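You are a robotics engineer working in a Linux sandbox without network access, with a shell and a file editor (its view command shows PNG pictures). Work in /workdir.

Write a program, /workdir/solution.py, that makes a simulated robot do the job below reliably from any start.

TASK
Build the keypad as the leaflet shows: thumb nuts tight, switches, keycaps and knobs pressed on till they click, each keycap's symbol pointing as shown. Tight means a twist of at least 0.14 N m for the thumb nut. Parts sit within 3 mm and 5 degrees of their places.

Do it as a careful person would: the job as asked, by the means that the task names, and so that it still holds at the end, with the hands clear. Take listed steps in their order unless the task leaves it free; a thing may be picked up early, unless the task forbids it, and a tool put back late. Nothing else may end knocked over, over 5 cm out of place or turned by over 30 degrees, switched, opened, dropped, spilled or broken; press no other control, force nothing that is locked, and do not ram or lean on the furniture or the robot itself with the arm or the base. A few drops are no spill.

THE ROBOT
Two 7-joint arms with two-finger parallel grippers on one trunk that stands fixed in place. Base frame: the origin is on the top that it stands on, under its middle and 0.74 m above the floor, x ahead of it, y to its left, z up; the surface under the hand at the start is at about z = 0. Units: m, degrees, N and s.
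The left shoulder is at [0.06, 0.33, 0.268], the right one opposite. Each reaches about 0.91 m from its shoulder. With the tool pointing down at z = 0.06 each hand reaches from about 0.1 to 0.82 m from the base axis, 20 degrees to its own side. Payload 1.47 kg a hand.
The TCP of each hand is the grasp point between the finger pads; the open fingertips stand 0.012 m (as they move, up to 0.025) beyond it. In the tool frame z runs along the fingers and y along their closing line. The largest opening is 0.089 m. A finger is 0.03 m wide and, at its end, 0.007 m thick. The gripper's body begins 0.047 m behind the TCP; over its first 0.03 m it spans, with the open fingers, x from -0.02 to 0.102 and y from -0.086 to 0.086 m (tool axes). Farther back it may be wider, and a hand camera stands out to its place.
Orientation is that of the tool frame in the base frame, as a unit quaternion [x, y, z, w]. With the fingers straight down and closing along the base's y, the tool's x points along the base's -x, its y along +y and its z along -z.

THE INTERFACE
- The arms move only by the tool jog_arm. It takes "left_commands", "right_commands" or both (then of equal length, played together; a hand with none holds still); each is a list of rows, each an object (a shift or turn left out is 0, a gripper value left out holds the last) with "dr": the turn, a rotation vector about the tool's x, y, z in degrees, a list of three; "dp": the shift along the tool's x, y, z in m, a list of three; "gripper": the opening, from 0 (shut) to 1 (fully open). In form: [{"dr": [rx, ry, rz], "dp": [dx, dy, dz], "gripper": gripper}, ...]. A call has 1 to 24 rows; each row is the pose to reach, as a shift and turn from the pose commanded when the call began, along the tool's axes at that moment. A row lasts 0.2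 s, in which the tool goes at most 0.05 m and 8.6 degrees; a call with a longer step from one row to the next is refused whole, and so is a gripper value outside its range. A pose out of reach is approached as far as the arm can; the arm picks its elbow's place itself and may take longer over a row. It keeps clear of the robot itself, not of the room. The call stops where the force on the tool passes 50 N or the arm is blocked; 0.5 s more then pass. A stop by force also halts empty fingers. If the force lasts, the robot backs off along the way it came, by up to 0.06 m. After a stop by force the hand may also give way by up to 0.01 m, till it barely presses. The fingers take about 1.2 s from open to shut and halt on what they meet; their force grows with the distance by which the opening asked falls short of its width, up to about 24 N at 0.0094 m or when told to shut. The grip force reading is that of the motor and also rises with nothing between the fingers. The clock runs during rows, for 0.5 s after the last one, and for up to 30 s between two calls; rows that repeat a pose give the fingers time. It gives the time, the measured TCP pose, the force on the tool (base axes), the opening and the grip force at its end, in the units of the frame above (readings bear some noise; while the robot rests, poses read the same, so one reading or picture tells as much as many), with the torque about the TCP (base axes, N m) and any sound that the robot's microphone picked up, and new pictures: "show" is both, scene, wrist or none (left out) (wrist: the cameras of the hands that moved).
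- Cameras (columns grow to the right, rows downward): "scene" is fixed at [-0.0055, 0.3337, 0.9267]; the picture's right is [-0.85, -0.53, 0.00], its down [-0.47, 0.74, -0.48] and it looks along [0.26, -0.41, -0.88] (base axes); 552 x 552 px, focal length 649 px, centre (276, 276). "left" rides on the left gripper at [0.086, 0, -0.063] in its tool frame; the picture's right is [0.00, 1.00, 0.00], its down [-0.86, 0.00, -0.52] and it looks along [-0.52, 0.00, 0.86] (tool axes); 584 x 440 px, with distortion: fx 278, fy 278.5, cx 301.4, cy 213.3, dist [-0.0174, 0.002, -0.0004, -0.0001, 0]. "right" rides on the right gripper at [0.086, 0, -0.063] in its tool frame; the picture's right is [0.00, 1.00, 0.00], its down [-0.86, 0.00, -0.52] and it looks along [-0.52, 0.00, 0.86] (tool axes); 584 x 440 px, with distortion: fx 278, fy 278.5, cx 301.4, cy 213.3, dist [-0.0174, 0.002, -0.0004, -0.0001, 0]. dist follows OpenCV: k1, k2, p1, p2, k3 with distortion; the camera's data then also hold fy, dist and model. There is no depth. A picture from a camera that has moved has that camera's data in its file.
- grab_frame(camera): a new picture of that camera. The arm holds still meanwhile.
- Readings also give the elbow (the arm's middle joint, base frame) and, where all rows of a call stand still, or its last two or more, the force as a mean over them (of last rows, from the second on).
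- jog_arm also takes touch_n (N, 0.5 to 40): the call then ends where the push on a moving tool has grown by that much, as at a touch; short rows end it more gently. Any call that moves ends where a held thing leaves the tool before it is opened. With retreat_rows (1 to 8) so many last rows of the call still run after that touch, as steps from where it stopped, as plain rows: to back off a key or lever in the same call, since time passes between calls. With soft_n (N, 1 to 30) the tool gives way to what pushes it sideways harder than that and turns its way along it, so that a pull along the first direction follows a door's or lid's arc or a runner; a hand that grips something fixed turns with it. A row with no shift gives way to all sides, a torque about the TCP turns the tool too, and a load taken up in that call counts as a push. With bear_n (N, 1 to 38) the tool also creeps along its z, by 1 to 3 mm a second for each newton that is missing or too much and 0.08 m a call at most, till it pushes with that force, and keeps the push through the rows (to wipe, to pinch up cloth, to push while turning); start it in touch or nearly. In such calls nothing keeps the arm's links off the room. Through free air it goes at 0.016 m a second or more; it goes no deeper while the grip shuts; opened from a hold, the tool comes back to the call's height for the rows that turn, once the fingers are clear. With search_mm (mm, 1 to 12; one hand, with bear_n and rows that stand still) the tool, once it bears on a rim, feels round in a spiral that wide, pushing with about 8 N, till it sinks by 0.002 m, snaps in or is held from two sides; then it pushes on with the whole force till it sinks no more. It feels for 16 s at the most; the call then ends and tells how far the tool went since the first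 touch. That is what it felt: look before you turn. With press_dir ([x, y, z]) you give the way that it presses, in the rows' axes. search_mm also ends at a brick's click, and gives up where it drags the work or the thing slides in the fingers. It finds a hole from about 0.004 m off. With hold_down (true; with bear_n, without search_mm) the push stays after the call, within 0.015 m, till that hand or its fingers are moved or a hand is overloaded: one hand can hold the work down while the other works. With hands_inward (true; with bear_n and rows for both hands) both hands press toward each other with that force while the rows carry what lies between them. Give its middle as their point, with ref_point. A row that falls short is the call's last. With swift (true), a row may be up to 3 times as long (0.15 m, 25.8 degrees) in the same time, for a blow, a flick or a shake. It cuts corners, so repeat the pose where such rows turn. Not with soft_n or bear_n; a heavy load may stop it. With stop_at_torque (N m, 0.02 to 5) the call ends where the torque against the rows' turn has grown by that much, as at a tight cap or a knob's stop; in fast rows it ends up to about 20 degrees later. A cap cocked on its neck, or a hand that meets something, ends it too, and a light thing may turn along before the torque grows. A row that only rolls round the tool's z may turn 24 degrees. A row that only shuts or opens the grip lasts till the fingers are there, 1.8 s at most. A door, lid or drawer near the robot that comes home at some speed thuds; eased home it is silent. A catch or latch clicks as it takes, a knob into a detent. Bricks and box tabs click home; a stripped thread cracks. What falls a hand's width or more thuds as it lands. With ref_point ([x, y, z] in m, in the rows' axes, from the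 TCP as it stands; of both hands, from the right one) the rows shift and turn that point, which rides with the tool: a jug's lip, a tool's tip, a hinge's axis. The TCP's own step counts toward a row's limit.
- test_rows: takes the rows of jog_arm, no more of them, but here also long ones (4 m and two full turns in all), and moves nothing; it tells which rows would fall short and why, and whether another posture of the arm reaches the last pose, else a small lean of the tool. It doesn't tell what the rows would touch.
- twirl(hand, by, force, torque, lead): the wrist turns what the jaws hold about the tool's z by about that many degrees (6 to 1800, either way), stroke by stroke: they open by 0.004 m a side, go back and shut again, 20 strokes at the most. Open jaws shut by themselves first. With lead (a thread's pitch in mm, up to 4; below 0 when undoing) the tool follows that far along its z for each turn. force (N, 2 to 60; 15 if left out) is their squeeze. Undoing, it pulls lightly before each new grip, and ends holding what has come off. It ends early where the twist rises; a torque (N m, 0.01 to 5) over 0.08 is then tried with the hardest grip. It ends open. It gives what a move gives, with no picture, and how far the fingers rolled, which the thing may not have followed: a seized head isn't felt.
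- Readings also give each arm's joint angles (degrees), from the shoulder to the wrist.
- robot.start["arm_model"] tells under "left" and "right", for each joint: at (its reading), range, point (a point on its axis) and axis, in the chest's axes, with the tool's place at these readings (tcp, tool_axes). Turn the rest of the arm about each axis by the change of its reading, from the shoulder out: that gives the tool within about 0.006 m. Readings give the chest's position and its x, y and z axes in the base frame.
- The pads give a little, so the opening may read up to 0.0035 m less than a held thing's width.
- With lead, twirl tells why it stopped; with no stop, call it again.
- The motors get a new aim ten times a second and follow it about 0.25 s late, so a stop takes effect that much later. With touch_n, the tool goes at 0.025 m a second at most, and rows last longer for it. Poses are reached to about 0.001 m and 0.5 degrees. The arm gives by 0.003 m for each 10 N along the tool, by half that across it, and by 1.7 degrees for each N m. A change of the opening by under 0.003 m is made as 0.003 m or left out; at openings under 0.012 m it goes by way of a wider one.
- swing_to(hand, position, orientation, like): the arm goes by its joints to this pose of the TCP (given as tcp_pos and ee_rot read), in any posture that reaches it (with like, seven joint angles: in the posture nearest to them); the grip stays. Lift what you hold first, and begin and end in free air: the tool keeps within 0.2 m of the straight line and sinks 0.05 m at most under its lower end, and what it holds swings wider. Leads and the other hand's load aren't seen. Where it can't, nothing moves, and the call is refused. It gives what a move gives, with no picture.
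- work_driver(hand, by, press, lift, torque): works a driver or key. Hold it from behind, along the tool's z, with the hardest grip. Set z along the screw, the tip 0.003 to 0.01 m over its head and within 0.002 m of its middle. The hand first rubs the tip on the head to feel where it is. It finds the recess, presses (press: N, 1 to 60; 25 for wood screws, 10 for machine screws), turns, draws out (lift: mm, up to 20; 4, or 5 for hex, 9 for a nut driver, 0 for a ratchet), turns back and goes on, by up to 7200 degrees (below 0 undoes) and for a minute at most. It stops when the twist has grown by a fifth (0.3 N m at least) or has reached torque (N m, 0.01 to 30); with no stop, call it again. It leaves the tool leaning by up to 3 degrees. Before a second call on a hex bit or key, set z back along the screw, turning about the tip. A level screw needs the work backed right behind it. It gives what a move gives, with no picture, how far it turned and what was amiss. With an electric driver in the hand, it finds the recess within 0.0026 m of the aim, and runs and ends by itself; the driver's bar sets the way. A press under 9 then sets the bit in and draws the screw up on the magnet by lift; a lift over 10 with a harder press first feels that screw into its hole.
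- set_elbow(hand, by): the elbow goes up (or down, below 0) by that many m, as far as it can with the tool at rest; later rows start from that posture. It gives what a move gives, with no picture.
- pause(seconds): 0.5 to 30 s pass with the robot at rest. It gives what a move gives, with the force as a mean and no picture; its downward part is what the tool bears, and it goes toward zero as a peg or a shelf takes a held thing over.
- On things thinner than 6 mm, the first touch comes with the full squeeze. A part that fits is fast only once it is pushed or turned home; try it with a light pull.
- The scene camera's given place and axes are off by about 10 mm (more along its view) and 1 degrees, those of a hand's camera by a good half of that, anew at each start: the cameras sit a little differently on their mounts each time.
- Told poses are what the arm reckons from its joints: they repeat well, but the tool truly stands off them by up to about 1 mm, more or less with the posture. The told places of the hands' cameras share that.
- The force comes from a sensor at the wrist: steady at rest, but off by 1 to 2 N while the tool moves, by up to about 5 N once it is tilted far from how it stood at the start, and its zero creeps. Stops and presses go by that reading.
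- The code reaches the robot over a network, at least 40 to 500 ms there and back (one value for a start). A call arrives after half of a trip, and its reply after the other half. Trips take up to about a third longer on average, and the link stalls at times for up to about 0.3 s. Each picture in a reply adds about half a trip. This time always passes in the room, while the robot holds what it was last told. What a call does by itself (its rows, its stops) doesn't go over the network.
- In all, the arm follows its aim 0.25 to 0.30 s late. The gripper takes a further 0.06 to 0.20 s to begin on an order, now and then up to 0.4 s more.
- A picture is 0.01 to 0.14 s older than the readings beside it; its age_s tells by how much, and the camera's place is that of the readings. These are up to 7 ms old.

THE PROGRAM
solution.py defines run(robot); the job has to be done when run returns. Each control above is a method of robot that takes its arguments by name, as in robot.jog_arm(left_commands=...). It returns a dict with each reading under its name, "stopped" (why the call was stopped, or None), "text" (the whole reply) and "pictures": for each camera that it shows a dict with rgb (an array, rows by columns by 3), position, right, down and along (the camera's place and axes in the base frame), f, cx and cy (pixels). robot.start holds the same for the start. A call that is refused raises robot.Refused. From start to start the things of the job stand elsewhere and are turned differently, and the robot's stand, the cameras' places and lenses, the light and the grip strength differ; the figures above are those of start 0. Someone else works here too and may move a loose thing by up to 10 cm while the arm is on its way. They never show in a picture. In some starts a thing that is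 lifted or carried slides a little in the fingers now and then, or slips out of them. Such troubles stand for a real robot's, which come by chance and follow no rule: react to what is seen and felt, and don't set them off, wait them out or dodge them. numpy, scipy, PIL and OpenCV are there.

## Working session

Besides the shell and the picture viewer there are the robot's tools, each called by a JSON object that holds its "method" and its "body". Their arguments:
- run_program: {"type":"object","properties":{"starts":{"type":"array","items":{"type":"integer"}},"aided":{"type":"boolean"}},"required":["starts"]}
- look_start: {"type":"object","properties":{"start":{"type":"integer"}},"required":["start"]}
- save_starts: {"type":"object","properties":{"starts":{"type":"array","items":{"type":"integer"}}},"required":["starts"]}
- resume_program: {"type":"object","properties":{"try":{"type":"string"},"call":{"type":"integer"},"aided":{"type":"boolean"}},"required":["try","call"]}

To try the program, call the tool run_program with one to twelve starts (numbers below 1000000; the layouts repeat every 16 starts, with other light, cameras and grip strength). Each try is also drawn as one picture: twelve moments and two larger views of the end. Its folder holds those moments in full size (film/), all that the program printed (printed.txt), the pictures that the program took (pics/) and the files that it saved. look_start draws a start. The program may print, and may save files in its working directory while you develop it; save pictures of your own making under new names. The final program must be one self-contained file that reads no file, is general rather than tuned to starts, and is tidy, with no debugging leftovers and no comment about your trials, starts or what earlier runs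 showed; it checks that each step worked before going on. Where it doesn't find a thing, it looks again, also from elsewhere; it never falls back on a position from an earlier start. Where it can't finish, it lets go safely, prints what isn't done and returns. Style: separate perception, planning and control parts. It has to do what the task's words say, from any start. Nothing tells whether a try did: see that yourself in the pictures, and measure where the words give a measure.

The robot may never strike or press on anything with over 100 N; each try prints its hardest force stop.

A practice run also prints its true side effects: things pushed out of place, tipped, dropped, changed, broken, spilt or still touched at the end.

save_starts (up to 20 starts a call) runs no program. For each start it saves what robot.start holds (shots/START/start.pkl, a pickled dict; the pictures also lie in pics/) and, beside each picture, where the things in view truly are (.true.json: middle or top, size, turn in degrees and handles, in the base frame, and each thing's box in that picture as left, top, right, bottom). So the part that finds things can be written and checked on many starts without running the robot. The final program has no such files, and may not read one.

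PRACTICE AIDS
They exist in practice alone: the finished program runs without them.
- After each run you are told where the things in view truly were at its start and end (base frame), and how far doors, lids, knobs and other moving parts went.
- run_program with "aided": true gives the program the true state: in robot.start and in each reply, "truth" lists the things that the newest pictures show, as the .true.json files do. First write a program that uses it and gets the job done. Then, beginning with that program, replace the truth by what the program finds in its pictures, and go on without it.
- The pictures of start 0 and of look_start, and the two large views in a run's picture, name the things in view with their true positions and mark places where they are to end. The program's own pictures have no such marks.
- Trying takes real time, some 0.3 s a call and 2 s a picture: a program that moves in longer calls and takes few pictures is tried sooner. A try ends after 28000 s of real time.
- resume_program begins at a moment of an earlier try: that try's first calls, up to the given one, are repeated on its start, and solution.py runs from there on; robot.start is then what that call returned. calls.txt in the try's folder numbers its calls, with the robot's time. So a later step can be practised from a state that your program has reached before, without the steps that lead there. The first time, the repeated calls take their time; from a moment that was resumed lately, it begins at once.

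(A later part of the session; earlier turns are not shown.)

```bash
cd /workdir && ls && ls src exp | head -150 && wc -l src/*.py && cat exp/mk.sh
```

```text
__pycache__
exp
pics
runs
shots
solution.py
src
start0
v
exp:
ar.sh
base.py
cal.py
cal_027_start1.pkl
cal_027_start10.pkl
cal_031_start0.pkl
cal_031_start11.pkl
cal_031_start13.pkl
cal_031_start14.pkl
cal_031_start2.pkl
cal_031_start3.pkl
cal_031_start4.pkl
cal_031_start5.pkl
cal_031_start6.pkl
cal_031_start7.pkl
cal_031_start8.pkl
cal_031_start9.pkl
cal_032_start12.pkl
col.py
dev.py
e1.py
e2.py
e3.py
e38.py
e38b.py
e4.py
e40.py
e50.py
e51.py
e52.py
e53.py
e70.py
e71.py
e72.py
e73.py
e74.py
e80.py
e81.py
e82.py
ed.py
ends.py
falls.py
feel.py
fitcore.py
geo1.py
geo2.py
geo3.py
geo4.py
geo5.py
geo6.py
geo7.pkl
inh.py
lg.sh
lib.py
m1.py
m10.py
m2.py
m3.py
m30.py
m31.py
m32.py
m4.py
m5.py
m6.py
m7.py
m8.py
m9.py
mk.sh
mont.py
mounts.pkl
o1.txt
o2.txt
ortho.py
prep.pkl
prep.py
press.py
room_004_start0.pkl
room_006_start1.pkl
room_006_start11.pkl
room_006_start13.pkl
room_006_start14.pkl
room_006_start15.pkl
room_006_start2.pkl
room_006_start3.pkl
room_006_start5.pkl
room_006_start6.pkl
room_006_start9.pkl
show.py
solution_047.py
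src_027
src_033
src_037
src_040
src_042
src_045
src_047
sv.py
t1.py
t10.py
t11.py
t2.py
t3.py
t38.py
t39.py
t4.py
t40.py
t41.py
t42.py
t43.pkl
t43.py
t44.py
t45.py
t46.py
t47.py
t48.py
t48b.py
t48c.py
t5.py
t6.py
t60.py
t61.py
t62.py
t63.py
t64.py
t65.py
t66.py
t67.py
t7.py
t71.py
t72.py
t73.py
t74.py
t75.py
t8.py
t80.py
t9.py
t90.py
t91.py
vw.py
x_drop.py
x_elbow.py
x_fall.py
x_flip.py
x_near.py
x_other.py
x_own.py
x_own2.py
x_press.py
x_probe.py
   199 src/a_geometry.py
   239 src/b_models.py
   255 src/c_views.py
   332 src/d_detection.py
   269 src/d_room.py
   411 src/e_planning.py
   213 src/f_control.py
   539 src/g_job.py
  2457 total
#!/bin/bash
# mk.sh ["python lines"]: development build; mk.sh final: the plain program
cd /workdir
if [ "$1" = final ]; then cat src/[a-g]_*.py > solution.py; else cat src/[a-g]_*.py exp/dev.py > solution.py; for l in "$@"; do if [ -f "$l" ]; then cat "$l"; else echo "$l"; fi >> solution.py; done; fi
python3 -m py_compile solution.py && python3 -m pyflakes solution.py 2>/dev/null | head
```

```bash
cd /workdir && cat src/e_planning.py
```

```text
# ==========================================================================
# Planning: what lies where, and how a hand can get at it
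# ==========================================================================

LEAST_STRETCH = 0.13  # Folded tighter than this, an arm swings its elbow down to the table.
FINGERS_DOWN = make_pose(np.diag([-1.0, 1.0, -1.0]))
ROW_SHIFT, ROW_TURN = 0.045, 7.8
HALF_FINGER = 0.015
HOVER = 0.055
LEANS = (12, -12, 24, -24, 34, -36, -48, -58)
FLIP_PITCHES = range(-64, 0, 8)
SWEEP_PITCH, SWEEP_GAP, SWEEP_LENGTH = -56, 0.004, 0.1


@dataclass(eq=False)
class Grasp:
    """A way to get at a part; purpose is "fit", "move", "flip" or "sweep"."""
    hand: str
    tool: np.ndarray
    width: float
    opening: float
    purpose: str
    cost: float
    spin: float = 0.0


class Obstacles:
    """Height maps of all that a hand has to keep clear of."""

    def __init__(self, room, but=None):
        known = np.zeros(MAP_SIZE, np.float32)
        for solid, pose in room.blockers(but):
            inside, top = covered_cells(solid, pose), transform(pose, solid.high)
            normal = pose[:3, 2]
            if normal[2] > 0.8:
                heights = top[0, 2] - (MAP_POINTS[inside] - top[0, :2]) @ normal[:2] / normal[2]
            else:
                heights = transform(pose, solid.corners)[:, 2].max()
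            known[inside] = np.maximum(known[inside], heights)
        for middle, radius in ROBOT_FEET:
            distance = np.linalg.norm(MAP_POINTS - middle, axis=-1)
            known[distance < radius] = 0.012
            known[distance < radius - 0.018] = 0.4
        widened = [cv2.dilate(known, disc(width)) for width in (0.003, 0.009)]
        self.maps = np.dstack([known, *widened, room.clutter])
        self.clearance = CELL * cv2.distanceTransform(
            np.uint8((known == 0) & (room.clutter == 0)), cv2.DIST_L2, 5)

    def risk(self, points):
        """0 where the points are clear of everything, 10 and more where they hit a known thing."""
        cells = np.clip(to_cells(points), 0, np.array(MAP_SIZE[::-1]) - 1)
        heights = sample(self.maps, cells, cv2.INTER_NEAREST)
        depths = np.where(heights > 0, heights - points[..., 2:], 0).reshape(-1, 4)
        hit, graze, close, unsure = np.clip(depths.max(0), 0, None)
        return (10 * (hit > 0) + 6 * (graze > 0) + 1.2 * (close > 0) + 4 * np.tanh(unsure / 0.012)
                + unsure / 0.012 + 26 * np.mean(depths[:, [1, 3]] > 0, axis=0).sum())

    def hand_risk(self, tool, opening):
        return self.risk(transform(tool, hand_points(round(opening, 3))))


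def tool_pose(position, yaw, pitch=0.0):
    """The tool with its fingers down. At yaw 0 they close along y and the camera is at -x;
    a pitch above 0 lowers the camera's side."""
    return flat_pose(*position, yaw) @ turn("y", -pitch) @ FINGERS_DOWN


def backed_off(tool, distance=HOVER):
    """A tool drawn back; one that leans first slides out a little, from under what it leans off."""
    return shift(*-0.008 * tool[:2, 2]) @ tool @ shift(z=-distance)


def heading(tool):
    return np.degrees(np.arctan2(-tool[0, 1], tool[1, 1]))


def bearing(hand, pose):
    """The direction and distance of a pose from a hand's shoulder."""
    x, y = pose[:2, 3] - SHOULDERS[hand]
    return np.degrees(np.arctan2(y, x)), np.hypot(x, y)


def wrist_angle(hand, tool):
    return (heading(tool) - bearing(hand, tool)[0]) % 360


def stretch(hand, tool):
    """How far the wrist joint is from the shoulder, with the elbow straight up."""
    flange = (tool @ shift(z=-0.247))[:3, 3] - (*SHOULDERS[hand], SHOULDER_HEIGHT)
    outward = unit(flange * (1, 1, 0))
    return np.linalg.norm(flange - 0.076 * unit(outward - outward @ tool[:3, 2] * tool[:3, 2]))


def strain(hand, tool):
    """0 for a pose in the middle of an arm's range, growing toward its limits."""
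    distance, span = bearing(hand, tool)[1], stretch(hand, tool)
    forearm = bearing(hand, tool @ shift(z=-0.27))[1]
    outward = np.degrees(np.arcsin(np.clip((distance - forearm) / 0.27, -1, 1)))
    own_foot = min(bearing(hand, tool @ shift(y=side))[1] for side in (0.02, -0.02))
    other_foot = bearing(HANDS[hand == "left"], tool)[1]
    return (20 * (span < LEAST_STRETCH + 0.004) + max(0.16 - span, 0) * 50
            + max(span - 0.38, 0) * 5 + max(span - 0.59, 0) * 150
            + max(0.118 - own_foot, 0) * 250 + max(0.25 - other_foot, 0) * 60
            + max(0.16 - other_foot, 0) * 250
            + max(outward - 10 - 90 * max(distance - 0.3, 0), 0) * 0.3
            + max(abs(wrist_angle(hand, tool) - 175) - 150, 0) * 0.12)


def straight_path(start, end, pace=1.0):
    motion = invert(start) @ end
    vector = np.r_[motion[:3, 3], np.radians(rotation_vector(motion))]
    count = int(np.ceil(max(np.linalg.norm(vector[:3]) / ROW_SHIFT,
                            np.degrees(np.linalg.norm(vector[3:])) / ROW_TURN, 1e-6) / pace))
    return [start @ small_pose(vector * i / count) for i in range(1, count + 1)]


def arc_path(hand, start, end):
    """A way round the shoulder on which the wrist stays within its range."""
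    def coordinates(pose):
        lean = rotation_vector(turn("z", -heading(pose)) @ pose @ FINGERS_DOWN)
        return np.r_[bearing(hand, pose), pose[2, 3], wrist_angle(hand, pose), lean]

    def pose_at(direction, distance, z, wrist, *lean):
        angle = np.radians(direction)
        x, y = SHOULDERS[hand] + distance * np.array([np.cos(angle), np.sin(angle)])
        return (flat_pose(x, y, z, direction + wrist)
                @ small_pose(np.r_[0, 0, 0, np.radians(lean)]) @ FINGERS_DOWN)

    first, last = coordinates(start), coordinates(end)
    change = last - first
    length = np.linalg.norm([np.radians(change[0]) * max(first[1], last[1]), *change[1:3]])
    angle = np.linalg.norm([change[0] + change[3], *change[4:]])
    count = int(np.ceil(max(length / ROW_SHIFT, angle / ROW_TURN, abs(change[3]) / 12, 1e-6)))
    return [pose_at(*(first + change * i / count)) for i in range(1, count + 1)]


def open_air(hand, tool, z):
    """An upright pose with about the same wrist angle, away from the robot and the far side."""
    side = 1 if hand == "right" else -1
    direction = side * np.clip(side * bearing(hand, tool)[0], 30, 60)
    x, y = SHOULDERS[hand] + 0.33 * turn("z", direction)[:2, 0]
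    return tool_pose((x, y, z), direction + np.clip(wrist_angle(hand, tool), 30, 330))


def routes(hand, start, end, points, obstacles):
    """Ways through free air for a hand whose outline is the points, the safest first."""
    def raised(pose, floor):
        return shift(z=max(floor - transform(pose, points)[:, 2].min(), 0)) @ pose

    if gap(start, end) < 3 * MM and np.linalg.norm(rotation_vector(invert(start) @ end)) < 3:
        return [straight_path(start, end)]
    ways = []
    for floor, detour in itertools.product((0.05, 0.09, 0.15), (False, True)):
        stops = [start, raised(start, floor), raised(end, floor), end]
        if detour:
            stops[2:2] = [open_air(hand, stop, stop[2, 3]) for stop in stops[1:3]]
        path = [pose for a, b in zip(stops, stops[1:]) if not np.allclose(a, b, atol=1e-4)
                for pose in arc_path(hand, a, b)] or [end]
        flight = [pose for pose in path if min(gap(pose, start), gap(pose, end)) > 0.004] or [end]
        cost = max(obstacles.risk(transform(pose, points[::2]) - (0, 0, 0.008))
                   + max(strain(hand, pose) - 3, 0) for pose in flight)
        ways.append((cost + 8 * floor + 0.7 * detour, path))
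    return [path for _, path in sorted(ways, key=by_score)]


def level_frame(part):
    """A level frame under a small part's middle; if it lies on its side, its top faces -x."""
    up = part.pose[:3, 2]
    on_side = abs(up[2]) < np.cos(np.radians(20))
    yaw = np.degrees(np.arctan2(-up[1], -up[0])) if on_side else yaw_of(part.pose)
    return flat_pose(*part.middle[:2, 3], part.corners[:, 2].min(), yaw), on_side


def pinch(frame, x, y, tip, yaw, pitch, width, middle=0.0, aside=0.0):
    """The tool round the point (x, y, middle) of a frame, its lowest corner at the height tip."""
    sine, cosine = np.sin(np.radians(pitch)), np.cos(np.radians(pitch))
    depth = (middle - tip - HALF_FINGER * abs(sine) + aside * sine) / cosine
    tool = frame @ tool_pose((x, y, middle), yaw, pitch)
    return tool @ shift(-aside, 0, depth - tip_reach(width))


def loose_pinches(square):
    """Ways to pinch a small part that lies in a tight place, as (pitch, side, short, cost).

    The fingers' lowest corner, on that side, stays so many millimetres short of the part's middle.
    """
    yield 0, 1, 15, 8 * (not square)
    for side, short in itertools.product((1, -1), (7, 3.5) if square else ()):
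        yield 0, side, short, (10 - short) / 3
    for pitch, bare in itertools.product(LEANS, (1.5, 4, 6) if square else (1.5,)):
        short = bare / np.tan(np.radians(abs(pitch)))
        if short < 10:
            yield pitch, np.sign(pitch), short, abs(pitch) / 30 + bare ** 2 / 10 + 8 * (not square)


def sweeps(part):
    """Ways to set the shut fingers beside a small part that is too near the robot to be pinched.

    They lean away from the robot, with their edge and the camera toward the part: (tool, cost).
    """
    foot, radius = min(ROBOT_FEET, key=lambda foot: math.dist(foot[0], part.middle[:2, 3]))
    x, y = part.middle[:2, 3] - foot
    if np.hypot(x, y) > radius + 0.045:
        return
    for side, outward, short in itertools.product((1, -1), (20, 0), (-3, 0, 3)):
        frame = flat_pose(*part.middle[:2, 3], 0, np.degrees(np.arctan2(y, x)) - side * outward)
        rear = (side * transform(invert(frame), part.corners)[:, 1]).min()
        edge = tool_pose((short * MM, side * (rear - SWEEP_GAP - HALF_FINGER), 2.5 * MM), 0,
                         SWEEP_PITCH)
        tool = frame @ edge @ shift(7 * MM, 0, -tip_reach(0)) @ turn("z", 90 * side)
        yield tool, (short + 3) / 3 + (outward == 0)


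def sweep_path(tool):
    return [tool @ shift(x) for x in np.linspace(0, SWEEP_LENGTH, 8)]


def holds(part):
    """The ways to set the fingers on a part, as (tool, width, purpose, cost)."""
    if part.kind in LARGE:
        for x, y, tip, yaw, width, cost, fits in LARGE_HOLDS[part.kind]:
            for pitch in (0,) + LEANS:
                low = tip if pitch == 0 or part.kind != "weight" else 1.5
                tool = pinch(part.pose, x * MM, y * MM, low * MM, yaw, pitch, width * MM,
                             (low + 5) * MM)
                purpose = "fit" if fits and pitch == 0 and tilt_of(part.pose) < 25 else "move"
                yield tool, width * MM, purpose, cost + abs(pitch) / 30
        return
    frame, on_side = level_frame(part)
    middle = part.middle[2, 3] - frame[2, 3]
    level = tilt_of(part.pose) < 3
    for yaw in range(0, 360, 30):
        square = yaw % 90 == 0 or (part.kind in ROUND and not on_side)
        width = np.ptp(transform(invert(frame @ turn("z", yaw)), part.corners)[:, 1])
        if square and part.toppled and (yaw == 0 or not on_side):
            for pitch in (10, 0):
                tool = pinch(frame, 0, 0, 1.2 * MM, yaw, pitch, width, middle, -8 * MM)
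                yield tool, width, "flip", 1 - pitch / 10
        if square and level and not part.toppled:
            tip, neck = SMALL_HOLDS.get(part.kind, SMALL_HOLDS["cap"])
            for aside in (0, 5, -5):
                tool = pinch(frame, 0, 0, tip * MM, yaw, 0, neck * MM, middle, aside * MM)
                yield tool, neck * MM, "fit", abs(aside) * 0.3
        for pitch, side, short, cost in loose_pinches(square):
            x, y = -side * short * MM * turn("z", yaw)[:2, 0]
            tool = pinch(frame, x, y, MM, yaw, pitch, width, MM, side * HALF_FINGER)
            yield tool, width, "move", cost
    for tool, cost in sweeps(part):
        yield tool, 0.0, "sweep", 8 + cost


def fitting_cost(hand, tool, width, room, obstacles):
    """How awkward a tool pose at the keypad is; the camera should look along the keypad."""
    local = invert(room.case.pose) @ tool
    camera = transform(local, CAMERA_MOUNT[:3, 3])
    return (strain(hand, tool) + obstacles.hand_risk(tool, width + 0.007)
            + 2.5 * abs(np.sin(np.radians(heading(local)))) + 4 * max(abs(camera[0]) - 0.08, 0))


def spins(part, tool):
    """The turns about its own axis with which a part is right at its site."""
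    if part.kind in ROUND:
        return [yaw - heading(invert(part.pose) @ tool) for yaw in range(0, 360, 90)]
    return {"weight": (0, 180), "switch": (0, 90, 180, 270)}.get(part.kind, (0,))


def grasps(part, site, room, obstacles, busy_hand=None):
    """The grasps for a part, the best first; without a site, only those that move it aside."""
    found = []
    for tool, width, purpose, cost in holds(part):
        if purpose == "sweep":
            poses = sweep_path(tool) + sweep_path(tool @ shift(0.025))
            risk, opening = max(obstacles.hand_risk(pose, 0) for pose in poses), 0.0
        else:
            risk, opening = min((obstacles.hand_risk(tool, width + slack) + extra, width + slack)
                                for slack, extra in ((0.014, 0), (0.008, 0.5)))
        cost += risk + sum(3 for failed in room.failed_grasps if gap(failed, tool) < 0.012
                           and np.linalg.norm(rotation_vector(invert(failed) @ tool)) < 8)
        for hand in HANDS:
            grasp = Grasp(hand, tool, width, opening, purpose,
                          cost + strain(hand, tool) + 0.4 * (hand != busy_hand))
            if purpose == "fit" and site is not None:
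                for spin in spins(part, tool):
                    goal = room.case.pose @ site.entry @ turn("z", spin) @ invert(part.pose) @ tool
                    extra = (fitting_cost(hand, goal, width, room, obstacles)
                             + abs(wrist_angle(hand, goal) - wrist_angle(hand, tool)) / 600)
                    found.append(replace(grasp, cost=grasp.cost + extra, spin=spin))
            found.append(grasp if purpose in ("flip", "sweep") else
                         replace(grasp, purpose="move", cost=grasp.cost + 4.5))
    return sorted(found, key=lambda grasp: grasp.cost)


def carried_along(tool, old, new):
    """A tool pose that follows a part's middle from an old pose to a new one, at the same lean."""
    return shift(*new[:3, 3]) @ turn("z", yaw_of(new @ invert(old))) @ shift(*-old[:3, 3]) @ tool


def lookouts(grasp, part, obstacles):
    """Poses over a grasp from which the camera sees the part as steeply as it can."""
    above = backed_off(grasp.tool)
    for ahead in (0.07, 0.045, 0.02) if part.kind in SMALL else ():
        pose = shift(*ahead * turn("z", heading(above))[:3, 0]) @ above
        _, down, along = transform(invert(pose @ CAMERA_MOUNT), part.middle[:3, 3])
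        if (abs(down) < 0.55 * along and strain(grasp.hand, pose) < strain(grasp.hand, above) + 1.5
                and obstacles.hand_risk(shift(z=-0.01) @ pose, grasp.opening) < 0.5):
            yield pose
    yield above


def tucked_in(size):
    """Poses of a flat block, from its place on a pocket's rim, that bring one end of it in.

    A corner dips in well inside the walls and is run against them; then the block levels out.
    """
    corner = shift(*size[:2] / 2)
    for outward, z, roll, pitch in ((-2, 2, 7, 5), (-2, -1.8, 7, 5), (1.3, -1.8, 7, 5),
                                    (1, -2, 0, 5), (0.7, -2.5, 0, 2)):
        yield (corner @ shift(outward * MM, outward * MM, z * MM) @ turn("y", pitch)
               @ turn("x", -roll) @ invert(corner))


def feeling(kind, heights):
    """Offsets at which to try a part in its site: mm along the tool's x and y, degrees about z.

    Each lies next to the one at which the part has sunk most, by the heights noted so far.
    """
    if kind in WIDE:
        spots = [(x, y, yaw) for x in (0, -1, 1) for y in (0, 0.6, -0.6, 1.2, -1.2)
                 for yaw in (0, 0.4, -0.4) if y or not yaw]
    else:
        spots = [(0.6 * i + 0.3 * j, 0.52 * j, 0) for i in range(-3, 4) for j in range(-3, 4)]
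    best = (0, 0, 0)
    for _ in range(19):
        spot = min(spots, key=lambda spot: math.dist(spot, best) + 0.4 * math.hypot(*spot))
        spots.remove(spot)
        yield spot
        best = min(heights, key=lambda spot: heights[spot] + 0.4 * math.hypot(*spot))


def viewpoints(hand, middle, obstacles):
    """Tool poses from which a hand's camera sees a small part from three sides: (cost, poses)."""
    def options(direction):
        for aside, height in itertools.product((0, 30, -30, 60, -60), (0.06, 0.1, 0.15)):
            eye = flat_pose(*middle[:3, 3], direction) @ shift(-0.03 - height / 2, 0, height)
            tool = eye @ turn("z", aside) @ tool_pose((CAMERA_MOUNT[0, 3], 0, 0), 0)
            yield (strain(hand, tool) + obstacles.hand_risk(shift(z=-0.01) @ tool, FULL_OPENING)
                   + 15 * height + abs(wrist_angle(hand, tool) - 180) / 200), tool

    stops = [min(options(bearing(hand, middle)[0] + side), key=by_score)
             for side in (60, 180, 300)]
    return sum(cost for cost, _ in stops), [tool for _, tool in stops]


def workable(case, room):
    """Whether a hand can work, and turn right round, at both ends of a case that stands there."""
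    ends = [case @ shift(x * MM, y * MM) for x, y in STUDS]
    for end in ends:
        ring = transform(end, lift_ring(circle(110), 0))
        if sample(room.clutter, to_cells(ring)).max() > 0.09 or any(
                np.linalg.norm(end[:2, 3] - foot) < 0.12 + radius for foot, radius in ROBOT_FEET):
            return False
    return any(all(0.21 < bearing(hand, end)[1] < 0.66 for end in ends) for hand in HANDS)


def resting_pose(load, yaw, flip):
    """How a held part stands when it first meets the table, with its middle over the origin."""
    part = load.part
    if flip:
        pose = max((tool_pose((0, 0, 0), yaw, pitch) @ load.held for pitch in FLIP_PITCHES),
                   key=lambda pose: pose[2, 2])
    elif part.kind in LARGE:
        pose = turn("z", yaw)
    else:
        pose = turn("z", yaw) @ invert(level_frame(part)[0]) @ part.pose
    hand = transform(invert(load.held), hand_points(round(load.width, 3)))
    body = np.vstack([part.shape.corners, hand])
    return shift(*-(pose @ part.shape.middle)[:2, 3], -transform(pose, body)[:, 2].min()) @ pose


def resting_places(load, hand, tool, room, flip=False):
    """Tool poses that set a held part down on free table, the best first."""
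    part, obstacles, places = load.part, Obstacles(room, load.part), []
    spots = MAP_POINTS[::8, ::8].reshape(-1, 2)
    distances = np.linalg.norm(spots - SHOULDERS[hand], axis=1)
    spots = spots[(distances > 0.24) & (distances < 0.58) & (spots[:, 0] > 0.17)
                  & (np.abs(spots[:, 1]) < 0.3)]
    patch = np.array(list(itertools.product(*(
        np.linspace(-side / 2, side / 2, int(side / 0.008) + 2) for side in part.shape.size[:2]))))
    for yaw in range(0, 360, 15):
        pose, options = resting_pose(load, yaw, flip), []
        covered = spots[:, None] + patch @ turn("z", -yaw_of(pose))[:2, :2]
        free = sample(obstacles.clearance, to_cells(covered)).min(1)
        costs = (10 * (free < 0.004) - 3 * np.minimum(free / 0.035, 1)
                 + 2 * np.linalg.norm(spots - tool[:2, 3], axis=1))
        for i in np.argsort(costs)[:150 if part.kind == "case" or flip else 12]:
            goal = shift(*spots[i]) @ pose @ invert(load.held)
            wrist = wrist_angle(hand, goal)
            if not (flip and abs(wrist % 180 - 90) > 20
                    or part.kind == "case" and not workable(goal @ load.held, room)):
                risk = obstacles.hand_risk(shift(z=-0.02) @ goal, load.width + 0.012)
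                roll = abs(wrist - wrist_angle(hand, tool))
                options.append((costs[i] + strain(hand, goal) + risk + roll / 300, goal))
        if options:
            cost, goal = min(options, key=by_score)
            site = room.next_site(part.kind)
            if site is not None and not flip and not part.toppled:
                cost += grasps(Part(part.kind, goal @ load.held), site, room, obstacles)[0].cost
            places.append((cost, goal))
    return [goal for _, goal in sorted(places, key=by_score)]
```

```bash
cd /workdir && cat src/g_job.py
```

```text
# ==========================================================================
# The job
# ==========================================================================

# Poses of the left hand as x, y, z and heading; those of the right hand mirror them.
SURVEY = ((0.30, 0.33, 0.22, 100), (0.36, 0.25, 0.22, 30), (0.36, 0.03, 0.22, 0),
          (0.24, 0.14, 0.22, 100), (0.22, 0.22, 0.24, 180), (0.13, 0.11, 0.24, 190),
          (0.33, 0.06, 0.22, 200), (0.33, 0.08, 0.22, 265))
PARKING = (0.3, 0.5, 0.3, 120)
ATTEMPTS = 10
GRIP_PUSH, TIP_PUSH = 22, 34
NUT_TORQUE = 0.2


def mirrored(hand, x, y, z, yaw):
    side = 1 if hand == "left" else -1
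    return tool_pose((x, side * y, z), side * yaw)


class Job:
    def __init__(self, robot):
        self.arms = {hand: Arm(robot, hand) for hand in HANDS}
        self.room = Room()
        # Besides setbacks and refusals: fits that pictures leave with nothing to work on.
        self.troubles = (Setback, robot.Refused, ValueError, IndexError, cv2.error)
        self.surveys, self.stale = 0, True
        self.busy_hand = None

    # ---- Getting about and taking stock

    def straighten(self, arm):
        """Takes a hand high into the open air, and sets its arm's posture right."""
        place = open_air(arm.hand, arm.aim, 0.22)
        if arm.fly([place], Obstacles(self.room)) is None:
            arm.rise(max(0.22 - arm.aim[2, 3], 0))
        arm.swing(place)

    def fly(self, arm, ends, obstacles):
        """Takes a hand to the first of the poses that is in reach, if need be in a new posture."""
        end = arm.fly(ends, obstacles)
        if end is None:
            self.straighten(arm)
            end = arm.fly(ends, obstacles)
        if end is None:
            raise Setback("a place is out of the arm's reach")
        return end

    def park(self, arm):
        place = mirrored(arm.hand, *PARKING)
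        if gap(arm.aim, place) > 0.01:
            self.fly(arm, [place], Obstacles(self.room))

    def use(self, hand):
        """The arm of that hand, in a good posture and with the other one out of its way."""
        arm, self.busy_hand = self.arms[hand], hand
        self.park(self.arms[HANDS[hand == "left"]])
        if arm.twisted:
            self.straighten(arm)
        return arm

    def survey(self, site=None):
        """Looks the table over with both hands, each time from slightly other places."""
        turns, rise = (0, 12, -12)[self.surveys % 3], (0, 0.02)[self.surveys // 3 % 2]
        obstacles, views = Obstacles(self.room), {hand: [] for hand in HANDS}
        for hand in sorted(HANDS, key=lambda hand: hand != self.busy_hand):
            arm = self.use(hand)
            for x, y, z, yaw in SURVEY:
                if arm.fly([mirrored(hand, x, y, z + rise, yaw + turns)], obstacles) is not None:
                    if arm.opening < FULL_OPENING - 0.002:
                        arm.grip(FULL_OPENING)
                    views[hand].append(arm.look())
        if not self.surveys:
            calibrate(views)
        self.surveys += 1
        self.room.read(views["left"] + views["right"], site)
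        self.find_strays(views["left"] + views["right"])
        self.stale = False

    def find_strays(self, views):
        """Has a closer look at the small parts that may have fallen, and for those missing."""
        room = self.room
        for part in [part for part in room.loose if part.doubtful]:
            room.loose.remove(part)
            self.examine(part)
        if PLATE_SITE in room.fitted:
            for kind in filter(room.missing, SMALL):
                for part in room.suspects(kind, views):
                    if room.has_room_for(part):
                        self.examine(part)
        room.map_clutter(views)

    def examine(self, part):
        """Looks at a small part from three sides; if it is there, it joins the loose ones."""
        room, views, place = self.room, [], part.middle
        obstacles = Obstacles(room)
        plans = {hand: viewpoints(hand, place, obstacles) for hand in HANDS}
        hand = min(HANDS, key=lambda hand: plans[hand][0] + (hand != self.busy_hand))
        arm, stops = self.use(hand), plans[hand][1]
        for stop in stops[::1 if wrist_angle(hand, arm.aim) < 180 else -1]:
            if arm.fly([stop], obstacles) is not None:
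                views.append(arm.look())
        if views and part.look_round(views, room.blockers_near(part)) and room.has_room_for(part):
            room.loose.append(part)
        else:
            room.mirages.append((part.kind, place))

    def persist(self, step, site=None):
        """Runs a step till it works; after each setback, frees the hands and takes stock."""
        for _ in range(ATTEMPTS):
            try:
                if self.stale:
                    self.free_hands()
                    self.survey(site)
                step(site)
                return True
            except self.troubles as trouble:
                print(f"Trying again, as {trouble}.")
                self.stale = True
        return False

    def free_hands(self):
        for arm in self.arms.values():
            if arm.aim[2, 3] < 0.09:
                arm.back_off(0.04)
            if arm.load:
                self.set_down(self.use(arm.hand))

    # ---- Taking parts and setting them down

    def choose(self, parts, site):
        """The best of the parts and the best grasp for it that an arm can really reach."""
        options = [(grasp, part) for part in parts for grasp in grasps(
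            part, site, self.room, Obstacles(self.room, part), self.busy_hand)[:60]]
        obstacles = Obstacles(self.room)
        for grasp, part in sorted(options, key=lambda option: option[0].cost)[:60]:
            arm, above = self.use(grasp.hand), backed_off(grasp.tool)
            if abs(arm.opening - grasp.opening) > 2 * MM:
                arm.grip(grasp.opening)
            margin = shift(*2 * MM * unit(SHOULDERS[arm.hand] - above[:2, 3])) @ grasp.tool
            there, onward = routes(arm.hand, arm.aim, above, arm.outline, obstacles)[0], [above]
            if grasp.purpose == "fit":
                goal = self.goal(site, grasp.spin, invert(grasp.tool) @ part.pose, site.z)
                onward += routes(arm.hand, above, backed_off(goal), arm.outline, obstacles)[0]
                onward.append(goal)
            elif grasp.purpose == "sweep":
                onward = sweep_path(margin)
            if arm.reaches(there, [margin], onward):
                return part, grasp
        raise Setback(f"no grasp for the {parts[0].name} is in reach")

    def approach(self, arm, part, grasp):
        """Takes the hand close to a part, with two looks at it on the way.

        Gives the grasp's tool pose for the part as it is seen; None if it lies another way round.
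        """
        room, views, tool = self.room, [], grasp.tool
        obstacles, blockers = Obstacles(room), room.blockers_near(part)
        self.fly(arm, list(lookouts(grasp, part, obstacles)), obstacles)
        for last_look in (False, True):
            before = part.middle
            views.append(arm.look())
            if not part.look_closer(views, blockers):
                room.mirages.append((part.kind, before))
                raise Setback(f"the {part.name} isn't where it was")
            if np.linalg.norm(rotation_vector(invert(before) @ part.middle)) > 25:
                return None
            tool = carried_along(tool, before, part.middle)
            if not last_look:
                arm.move(backed_off(tool))
                if arm.creep([backed_off(tool, 0.02)], 5):
                    raise Setback(f"something is in the way of the hand at the {part.name}")
        return tool

    def close_in(self, arm, part, tool):
        if arm.creep([backed_off(tool, 0.017), backed_off(tool, 0), tool], 4):
            if separation(arm.pose, tool) > 3 * MM:
                raise Setback(f"something is in the way of the fingers at the {part.name}")
            arm.rise(0.7 * MM)

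    def pick_up(self, arm, part, grasp):
        arm.grip(0)
        if not 0.6 * grasp.width < arm.opening < grasp.width + 3 * MM:
            arm.release(0.012)
            raise Setback(f"the fingers didn't close on the {part.name}")
        held = invert(grasp.tool) @ part.pose
        held[:3, 3] += (invert(arm.pose) @ grasp.tool)[:3, 3] * (1, 0, 1)
        quality, seen = see_in_hand(part, held, arm.look(), resting=True)
        if quality < 0.3 and grasp.purpose == "fit":
            arm.release(0.012)
            raise Setback(f"the {part.name} doesn't sit right in the fingers")
        arm.load = Load(part, arm.opening, seen if part.kind in WIDE else held, seen)
        self.room.take_away(part)

    def sweep(self, arm, part):
        """Pushes a part along the table with the edge of the fingers, and finds it again."""
        start = arm.pose @ shift(SWEEP_GAP)
        arm.creep(sweep_path(arm.aim)[-1:], 8)
        part.pose = shift(*(arm.pose - start)[:2, 3]) @ part.pose
        self.room.take_away(part)
        arm.rise()
        self.examine(part)

    def take(self, part, grasp):
        """Goes for a part; tells False if the hand is still empty and the part lies otherwise."""
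        arm, part.doubtful = self.arms[grasp.hand], True
        self.room.failed_grasps.append(grasp.tool)
        tool = self.approach(arm, part, grasp)
        if tool is not None:
            self.close_in(arm, part, tool)
            if grasp.purpose == "sweep":
                self.sweep(arm, part)
            else:
                self.pick_up(arm, part, replace(grasp, tool=tool))
                arm.back_off()
        self.room.failed_grasps.pop()
        return arm.load is not None

    def set_down(self, arm, flip=False):
        load, room = arm.load, self.room
        for _ in range(4):
            places = resting_places(load, arm.hand, arm.aim, room, flip)[:8]
            above = self.fly(arm, [shift(z=0.03) @ place for place in places],
                             Obstacles(room, load.part))
            arm.creep([shift(z=-0.034) @ above], 2)
            short = arm.pose[2, 3] - above[2, 3] + 0.03
            if short < 6 * MM:
                break
            room.add_clutter(load.part.shape, arm.pose @ load.held, short)
            arm.rise(0.03)
        else:
            raise Setback(f"there is no room to set the {load.part.name} down")
        pose = arm.pose @ load.held
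        if flip or not load.part.toppled:
            middle = pose @ load.part.shape.middle
            pose = flat_pose(*middle[:2, 3], 0, heading(arm.pose) if flip else yaw_of(pose))
        load.part.pose = pose
        arm.release(0.012)
        arm.rise()
        if flip:
            self.examine(load.part)
        elif load.part is not room.case:
            room.loose.append(load.part)

    def move_aside(self, part):
        for cover in self.room.lying_on(part):
            self.move_aside(cover)
        part, grasp = self.choose([part], None)
        if self.take(part, grasp):
            self.set_down(self.arms[grasp.hand], grasp.purpose == "flip")

    def fetch(self, site):
        """Gets a part for a site into a hand, in a grip that can fit it: (arm, spin)."""
        room = self.room
        for _ in range(6):
            self.clear_keypad()
            parts = [part for part in room.loose if part.kind == site.kind]
            if not parts:
                raised = [part for part in room.loose if part.kind in ("board", "plate")
                          and part.corners[:, 2].max() > part.shape.size[2] + 4 * MM]
                if raised and (self.surveys > 1 or site.kind in LARGE):
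                    self.move_aside(min(raised, key=lambda part: part.kind == "plate"))
                room.mirages = [mirage for mirage in room.mirages if mirage[0] != site.kind]
                raise Setback(f"no {site.name} is in sight")
            free = [part for part in parts if not room.lying_on(part)]
            if not free:
                self.move_aside(room.lying_on(parts[0])[0])
                self.survey(site)
                continue
            part, grasp = self.choose(free, site)
            if self.take(part, grasp):
                if grasp.purpose == "fit":
                    return self.arms[grasp.hand], grasp.spin
                self.set_down(self.arms[grasp.hand], grasp.purpose == "flip")
        raise Setback(f"the {site.name} can't be held in a way to fit it")

    # ---- Working at the keypad

    def goal(self, site, spin, held, z):
        """The tool pose that holds a part over its site, with its foot at a height in mm."""
        return (self.room.case.pose @ shift(site.x * MM, site.y * MM, z * MM) @ turn("z", spin)
                @ invert(held))

    def height(self, arm):
        """How many millimetres the foot of an arm's load is above that of the case."""
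        return ((arm.pose @ arm.load.held)[2, 3] - self.room.case.pose[2, 3]) / MM

    def sight(self, arm):
        """Checks how the load sits in the fingers; gives the view, for what lies behind it."""
        load, view = arm.load, arm.look()
        quality, seen = see_in_hand(load.part, load.seen, view, resting=False)
        slide = invert(load.seen) @ seen
        length, angle = np.linalg.norm(slide[:3, 3]), np.linalg.norm(rotation_vector(slide))
        if quality < 0.3 or abs(arm.opening - load.width) > 1.2 * MM:
            raise Setback(f"the {load.part.name} has shifted in the fingers")
        if load.part.kind in WIDE or length > 0.7 * MM or angle > 2.5:
            load.held, load.seen = load.held @ slide, seen
        view.hide_behind(load.part.shape, arm.pose @ load.held)
        return view

    def hover(self, arm, site, spin):
        """Brings the load over its site, with a fresh look at both on the way.

        A wide load hides the keypad, so the camera looks past it from either side.
        """
        def goal(z, aside=0.0):
            sideways = shift(*aside * self.room.case.pose[:3, 1])
            return sideways @ self.goal(site, spin, arm.load.held, z)

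        obstacles = Obstacles(self.room)
        if site.kind in WIDE:
            sides = sorted((goal(site.rim + 15, aside) for aside in (0.045, -0.045)),
                           key=lambda side: gap(side, arm.aim))
            safe = [side for side in sides if obstacles.risk(transform(side, arm.outline)) < 3]
            first = self.fly(arm, safe + [goal(site.rim + 15)], obstacles)
            views = [self.sight(arm)]
            if len(safe) == 2 and first is safe[0] and arm.reaches(straight_path(first, safe[1])):
                arm.move(safe[1])
                views.append(self.sight(arm))
            arm.move(goal(site.rim + 15))
        else:
            self.fly(arm, [goal(52)], obstacles)
            arm.move(goal(site.rim + 8))
            views = [self.sight(arm)]
        if not self.room.track_keypad(views):
            raise Setback("the keypad isn't where it was")

    def lower(self, arm, site, spin):
        """Lets the load down till it bears in its site; on a rim, it feels round for the way in."""
        heights = {}
        for spot in feeling(site.kind, heights):
            x, y, yaw = arm.trim + spot
            offset = flat_pose(x * MM, y * MM, 0, yaw)
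            above, below = (self.goal(site, spin, arm.load.held, z) @ offset
                            for z in (site.rim + 2.5, site.z - 2))
            arm.creep([above, below], 3)
            if self.height(arm) > site.rim + 2.5:
                raise Setback(f"something lies in the way of the {site.name}")
            may_slide = site.kind in WIDE + ("nut",) or self.height(arm) < site.rim - 1
            if may_slide and self.height(arm) > site.entered:
                arm.creep([below], 9 if site in CLICK_SITES else 7)
            heights[spot] = self.height(arm)
            if heights[spot] <= site.entered:
                arm.trim += 0.7 * np.array(spot) * (site.kind in SMALL)
                return
            arm.rise((site.rim + 3 - heights[spot]) * MM)
        arm.trim[:] = 0
        raise Setback(f"the {site.name} doesn't find its way in")

    def tuck_in(self, arm, site, spin):
        """Sets one end of the load into a pocket that has no bevel to guide it, lets go, and
        nudges it from either side so that the other end drops in too."""
        load = arm.load
        arm.creep([self.goal(site, spin, load.held @ invert(pose), site.rim)
                   for pose in tucked_in(load.part.shape.size)], 7)
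        if self.height(arm) > site.rim + 3:
            raise Setback(f"something lies in the way of the {site.name}")
        arm.release(0.007)
        tips = (invert(load.held) @ shift(z=tip_reach(arm.opening)))[2, 3] / MM
        skimming = self.goal(site, spin, load.held, site.rim + 1.5 - tips)
        arm.creep([skimming @ shift(y=side * MM) for side in (0, 5.5, -5.5, 0)], 4)

    def bring(self, site):
        """Fetches a part and lets it down into its site; gives the arm."""
        arm, spin = self.fetch(site)
        self.hover(arm, site, spin)
        (self.tuck_in if site is WEIGHT_SITE else self.lower)(arm, site, spin)
        return arm

    def over(self, site, z):
        """Takes an empty hand over a site, with its fingertips at z (mm); gives its arm."""
        def cost(option):
            hand, tool = option
            return (fitting_cost(hand, tool, 0.022, self.room, obstacles)
                    + (hand != self.busy_hand)
                    + abs(wrist_angle(hand, tool) - wrist_angle(hand, self.arms[hand].aim)) / 300)

        obstacles = Obstacles(self.room)
        options = [(hand, self.room.case.pose @ tool_pose(
            (site.x * MM, site.y * MM, z * MM + tip_reach(0.02)), yaw))
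            for hand in HANDS for yaw in range(0, 360, 90)]
        for hand, tool in sorted(options, key=cost):
            arm = self.use(hand)
            if arm.fly([tool], obstacles) is not None:
                return arm
        raise Setback(f"the place of the {site.name} is out of reach")

    def check(self, arm, site):
        """Looks at a site from where the hand is: the part there, with its offset from the seat."""
        view, room = arm.look(), self.room
        cover = [] if site in room.fitted else Part(site.kind, room.case.pose @ site.seat).blockers
        if site.kind in SMALL and not room.track_keypad([view], blockers=cover):
            raise Setback("the keypad isn't where it was")
        part = room.inspect(site, [view])
        if part is None:
            raise Setback(f"the {site.name} isn't in its place")
        if site not in room.fitted:
            room.on_site = part
        return invert(room.case.pose @ site.seat) @ part.pose

    def feel_top(self, arm, lowest):
        """Shuts the empty fingers and lets them down; gives the height (mm) at which they touch."""
        def tips():
            return (arm.pose[2, 3] - tip_reach(0) - self.room.case.pose[2, 3]) / MM

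        arm.grip(0)
        arm.creep([shift(z=(lowest - tips()) * MM) @ arm.aim], 3)
        return tips()

    def lies_flat(self, arm, site):
        """Whether a large part is home; the weight looks too much like its pocket, and is felt."""
        if site is not WEIGHT_SITE:
            offset = self.check(arm, site)
            return np.linalg.norm(offset[:3, 3]) < 2.5 * MM and tilt_of(offset) < 2
        arm = self.over(site, 38)
        top = self.feel_top(arm, CASE_TOP - 5)
        arm.rise()
        return abs(top - CASE_TOP) < 2.4

    def clear_keypad(self):
        if self.room.case is None:
            raise Setback("the case isn't in sight")
        for part in self.room.lying_on(self.room.case):
            self.move_aside(part)

    # ---- The steps of the leaflet

    def place_case(self, _):
        self.clear_keypad()
        if not workable(self.room.case.pose, self.room):
            self.move_aside(self.room.case)
            self.survey()

    def lay_in(self, site):
        room = self.room
        if room.on_site is None:
            arm = self.bring(site)
            arm.release(0.012)
            arm.rise()
        else:
            arm = self.over(site, 80)
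        if not self.lies_flat(arm, site):
            self.survey(site)
            if room.on_site:
                part, room.on_site = room.on_site, None
                room.loose.append(part)
                self.move_aside(part)
            raise Setback(f"the {site.name} didn't lie flat in its place")
        room.take_in(site)

    def screw(self, site, leave=0.0):
        """Turns a nut down till so many millimetres are left; with none, till it is tight."""
        tight = False
        for _ in range(8):
            arm = self.over(site, 55)
            arm.grip(0.032)
            rest = self.check(arm, site)[2, 3] / MM
            if rest < leave + 0.6 if leave else tight and rest < 1.5:
                return
            tips = (site.z + rest + SMALL_HOLDS["nut"][0]) * MM + tip_reach(0.022)
            tool = self.room.case.pose @ tool_pose(
                (site.x * MM, site.y * MM, tips), heading(invert(self.room.case.pose) @ arm.pose))
            arm.move(shift(z=0.016) @ tool)
            if arm.creep([shift(z=0.013) @ tool, tool], 4):
                raise Setback("something is in the way of the fingers at the thumb nut")
            turns = (rest - leave if leave else rest + 1.5) / NUT_PITCH
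            tight = arm.twirl(np.clip(360 * turns, 180, 1000), NUT_TORQUE)
            arm.rise(0.025)
        raise Setback("a thumb nut doesn't run down")

    def start_nut(self, site):
        """The first nut stays well short of the plate, which it would lever off the other stud."""
        if self.room.on_site is None:
            arm = self.bring(site)
            arm.twirl(1000, NUT_TORQUE)
            arm.rise(0.025)
        self.screw(site, 2.0 if site == NUT_SITES[0] else 1.0)
        self.room.take_in(site)

    def tighten_nuts(self, _):
        for site in NUT_SITES + NUT_SITES[:1]:
            self.screw(site)

    def click_on(self, site):
        """Presses a part home in the grip; if it doesn't click, then with the fingertips."""
        clicked = False
        if self.room.on_site is None:
            arm = self.bring(site)
            clicked = arm.reports("snap") or arm.press(GRIP_PUSH)
            arm.release(0.007)
            arm.rise(0.03)
            self.check(arm, site)
        if not clicked:
            arm = self.over(site, 60)
            self.feel_top(arm, site.z)
            clicked = arm.reports("snap") or arm.press(TIP_PUSH)
            arm.rise(0.02)
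            arm.grip(0.03)
            if self.check(arm, site)[2, 3] > 0.6 * MM and not clicked:
                raise Setback(f"the {site.name} didn't click")
        self.room.take_in(site)

    def steps(self):
        yield "the case", self.place_case, None
        for site in (WEIGHT_SITE, BOARD_SITE, PLATE_SITE):
            yield f"the {site.name}", self.lay_in, site
        yield "a look at what the large parts hid", self.survey, None
        for site in NUT_SITES:
            yield "a thumb nut", self.start_nut, site
        yield "tightening the thumb nuts", self.tighten_nuts, None
        for site in CLICK_SITES:
            yield f"a {site.name}", self.click_on, site

    def build(self):
        """Goes through the steps; gives the names of those that aren't done."""
        steps = list(self.steps())
        while steps and self.persist(*steps[0][1:]):
            steps.pop(0)
        return [name for name, _, _ in steps]

    def withdraw(self):
        """Lets go of all, if need be right where the hand is, and takes the hands away."""
        with contextlib.suppress(*self.troubles):
            self.free_hands()
        for arm in self.arms.values():
            with contextlib.suppress(*self.troubles):
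                if arm.load:
                    arm.creep([shift(z=-arm.aim[2, 3]) @ arm.aim], 2)
                    arm.release(0.012)
                    arm.rise()
                self.park(arm)


def run(robot):
    job = Job(robot)
    undone = job.build()
    job.withdraw()
    print("Not done: " + ", ".join(undone) if undone else "The keypad is built.")
```

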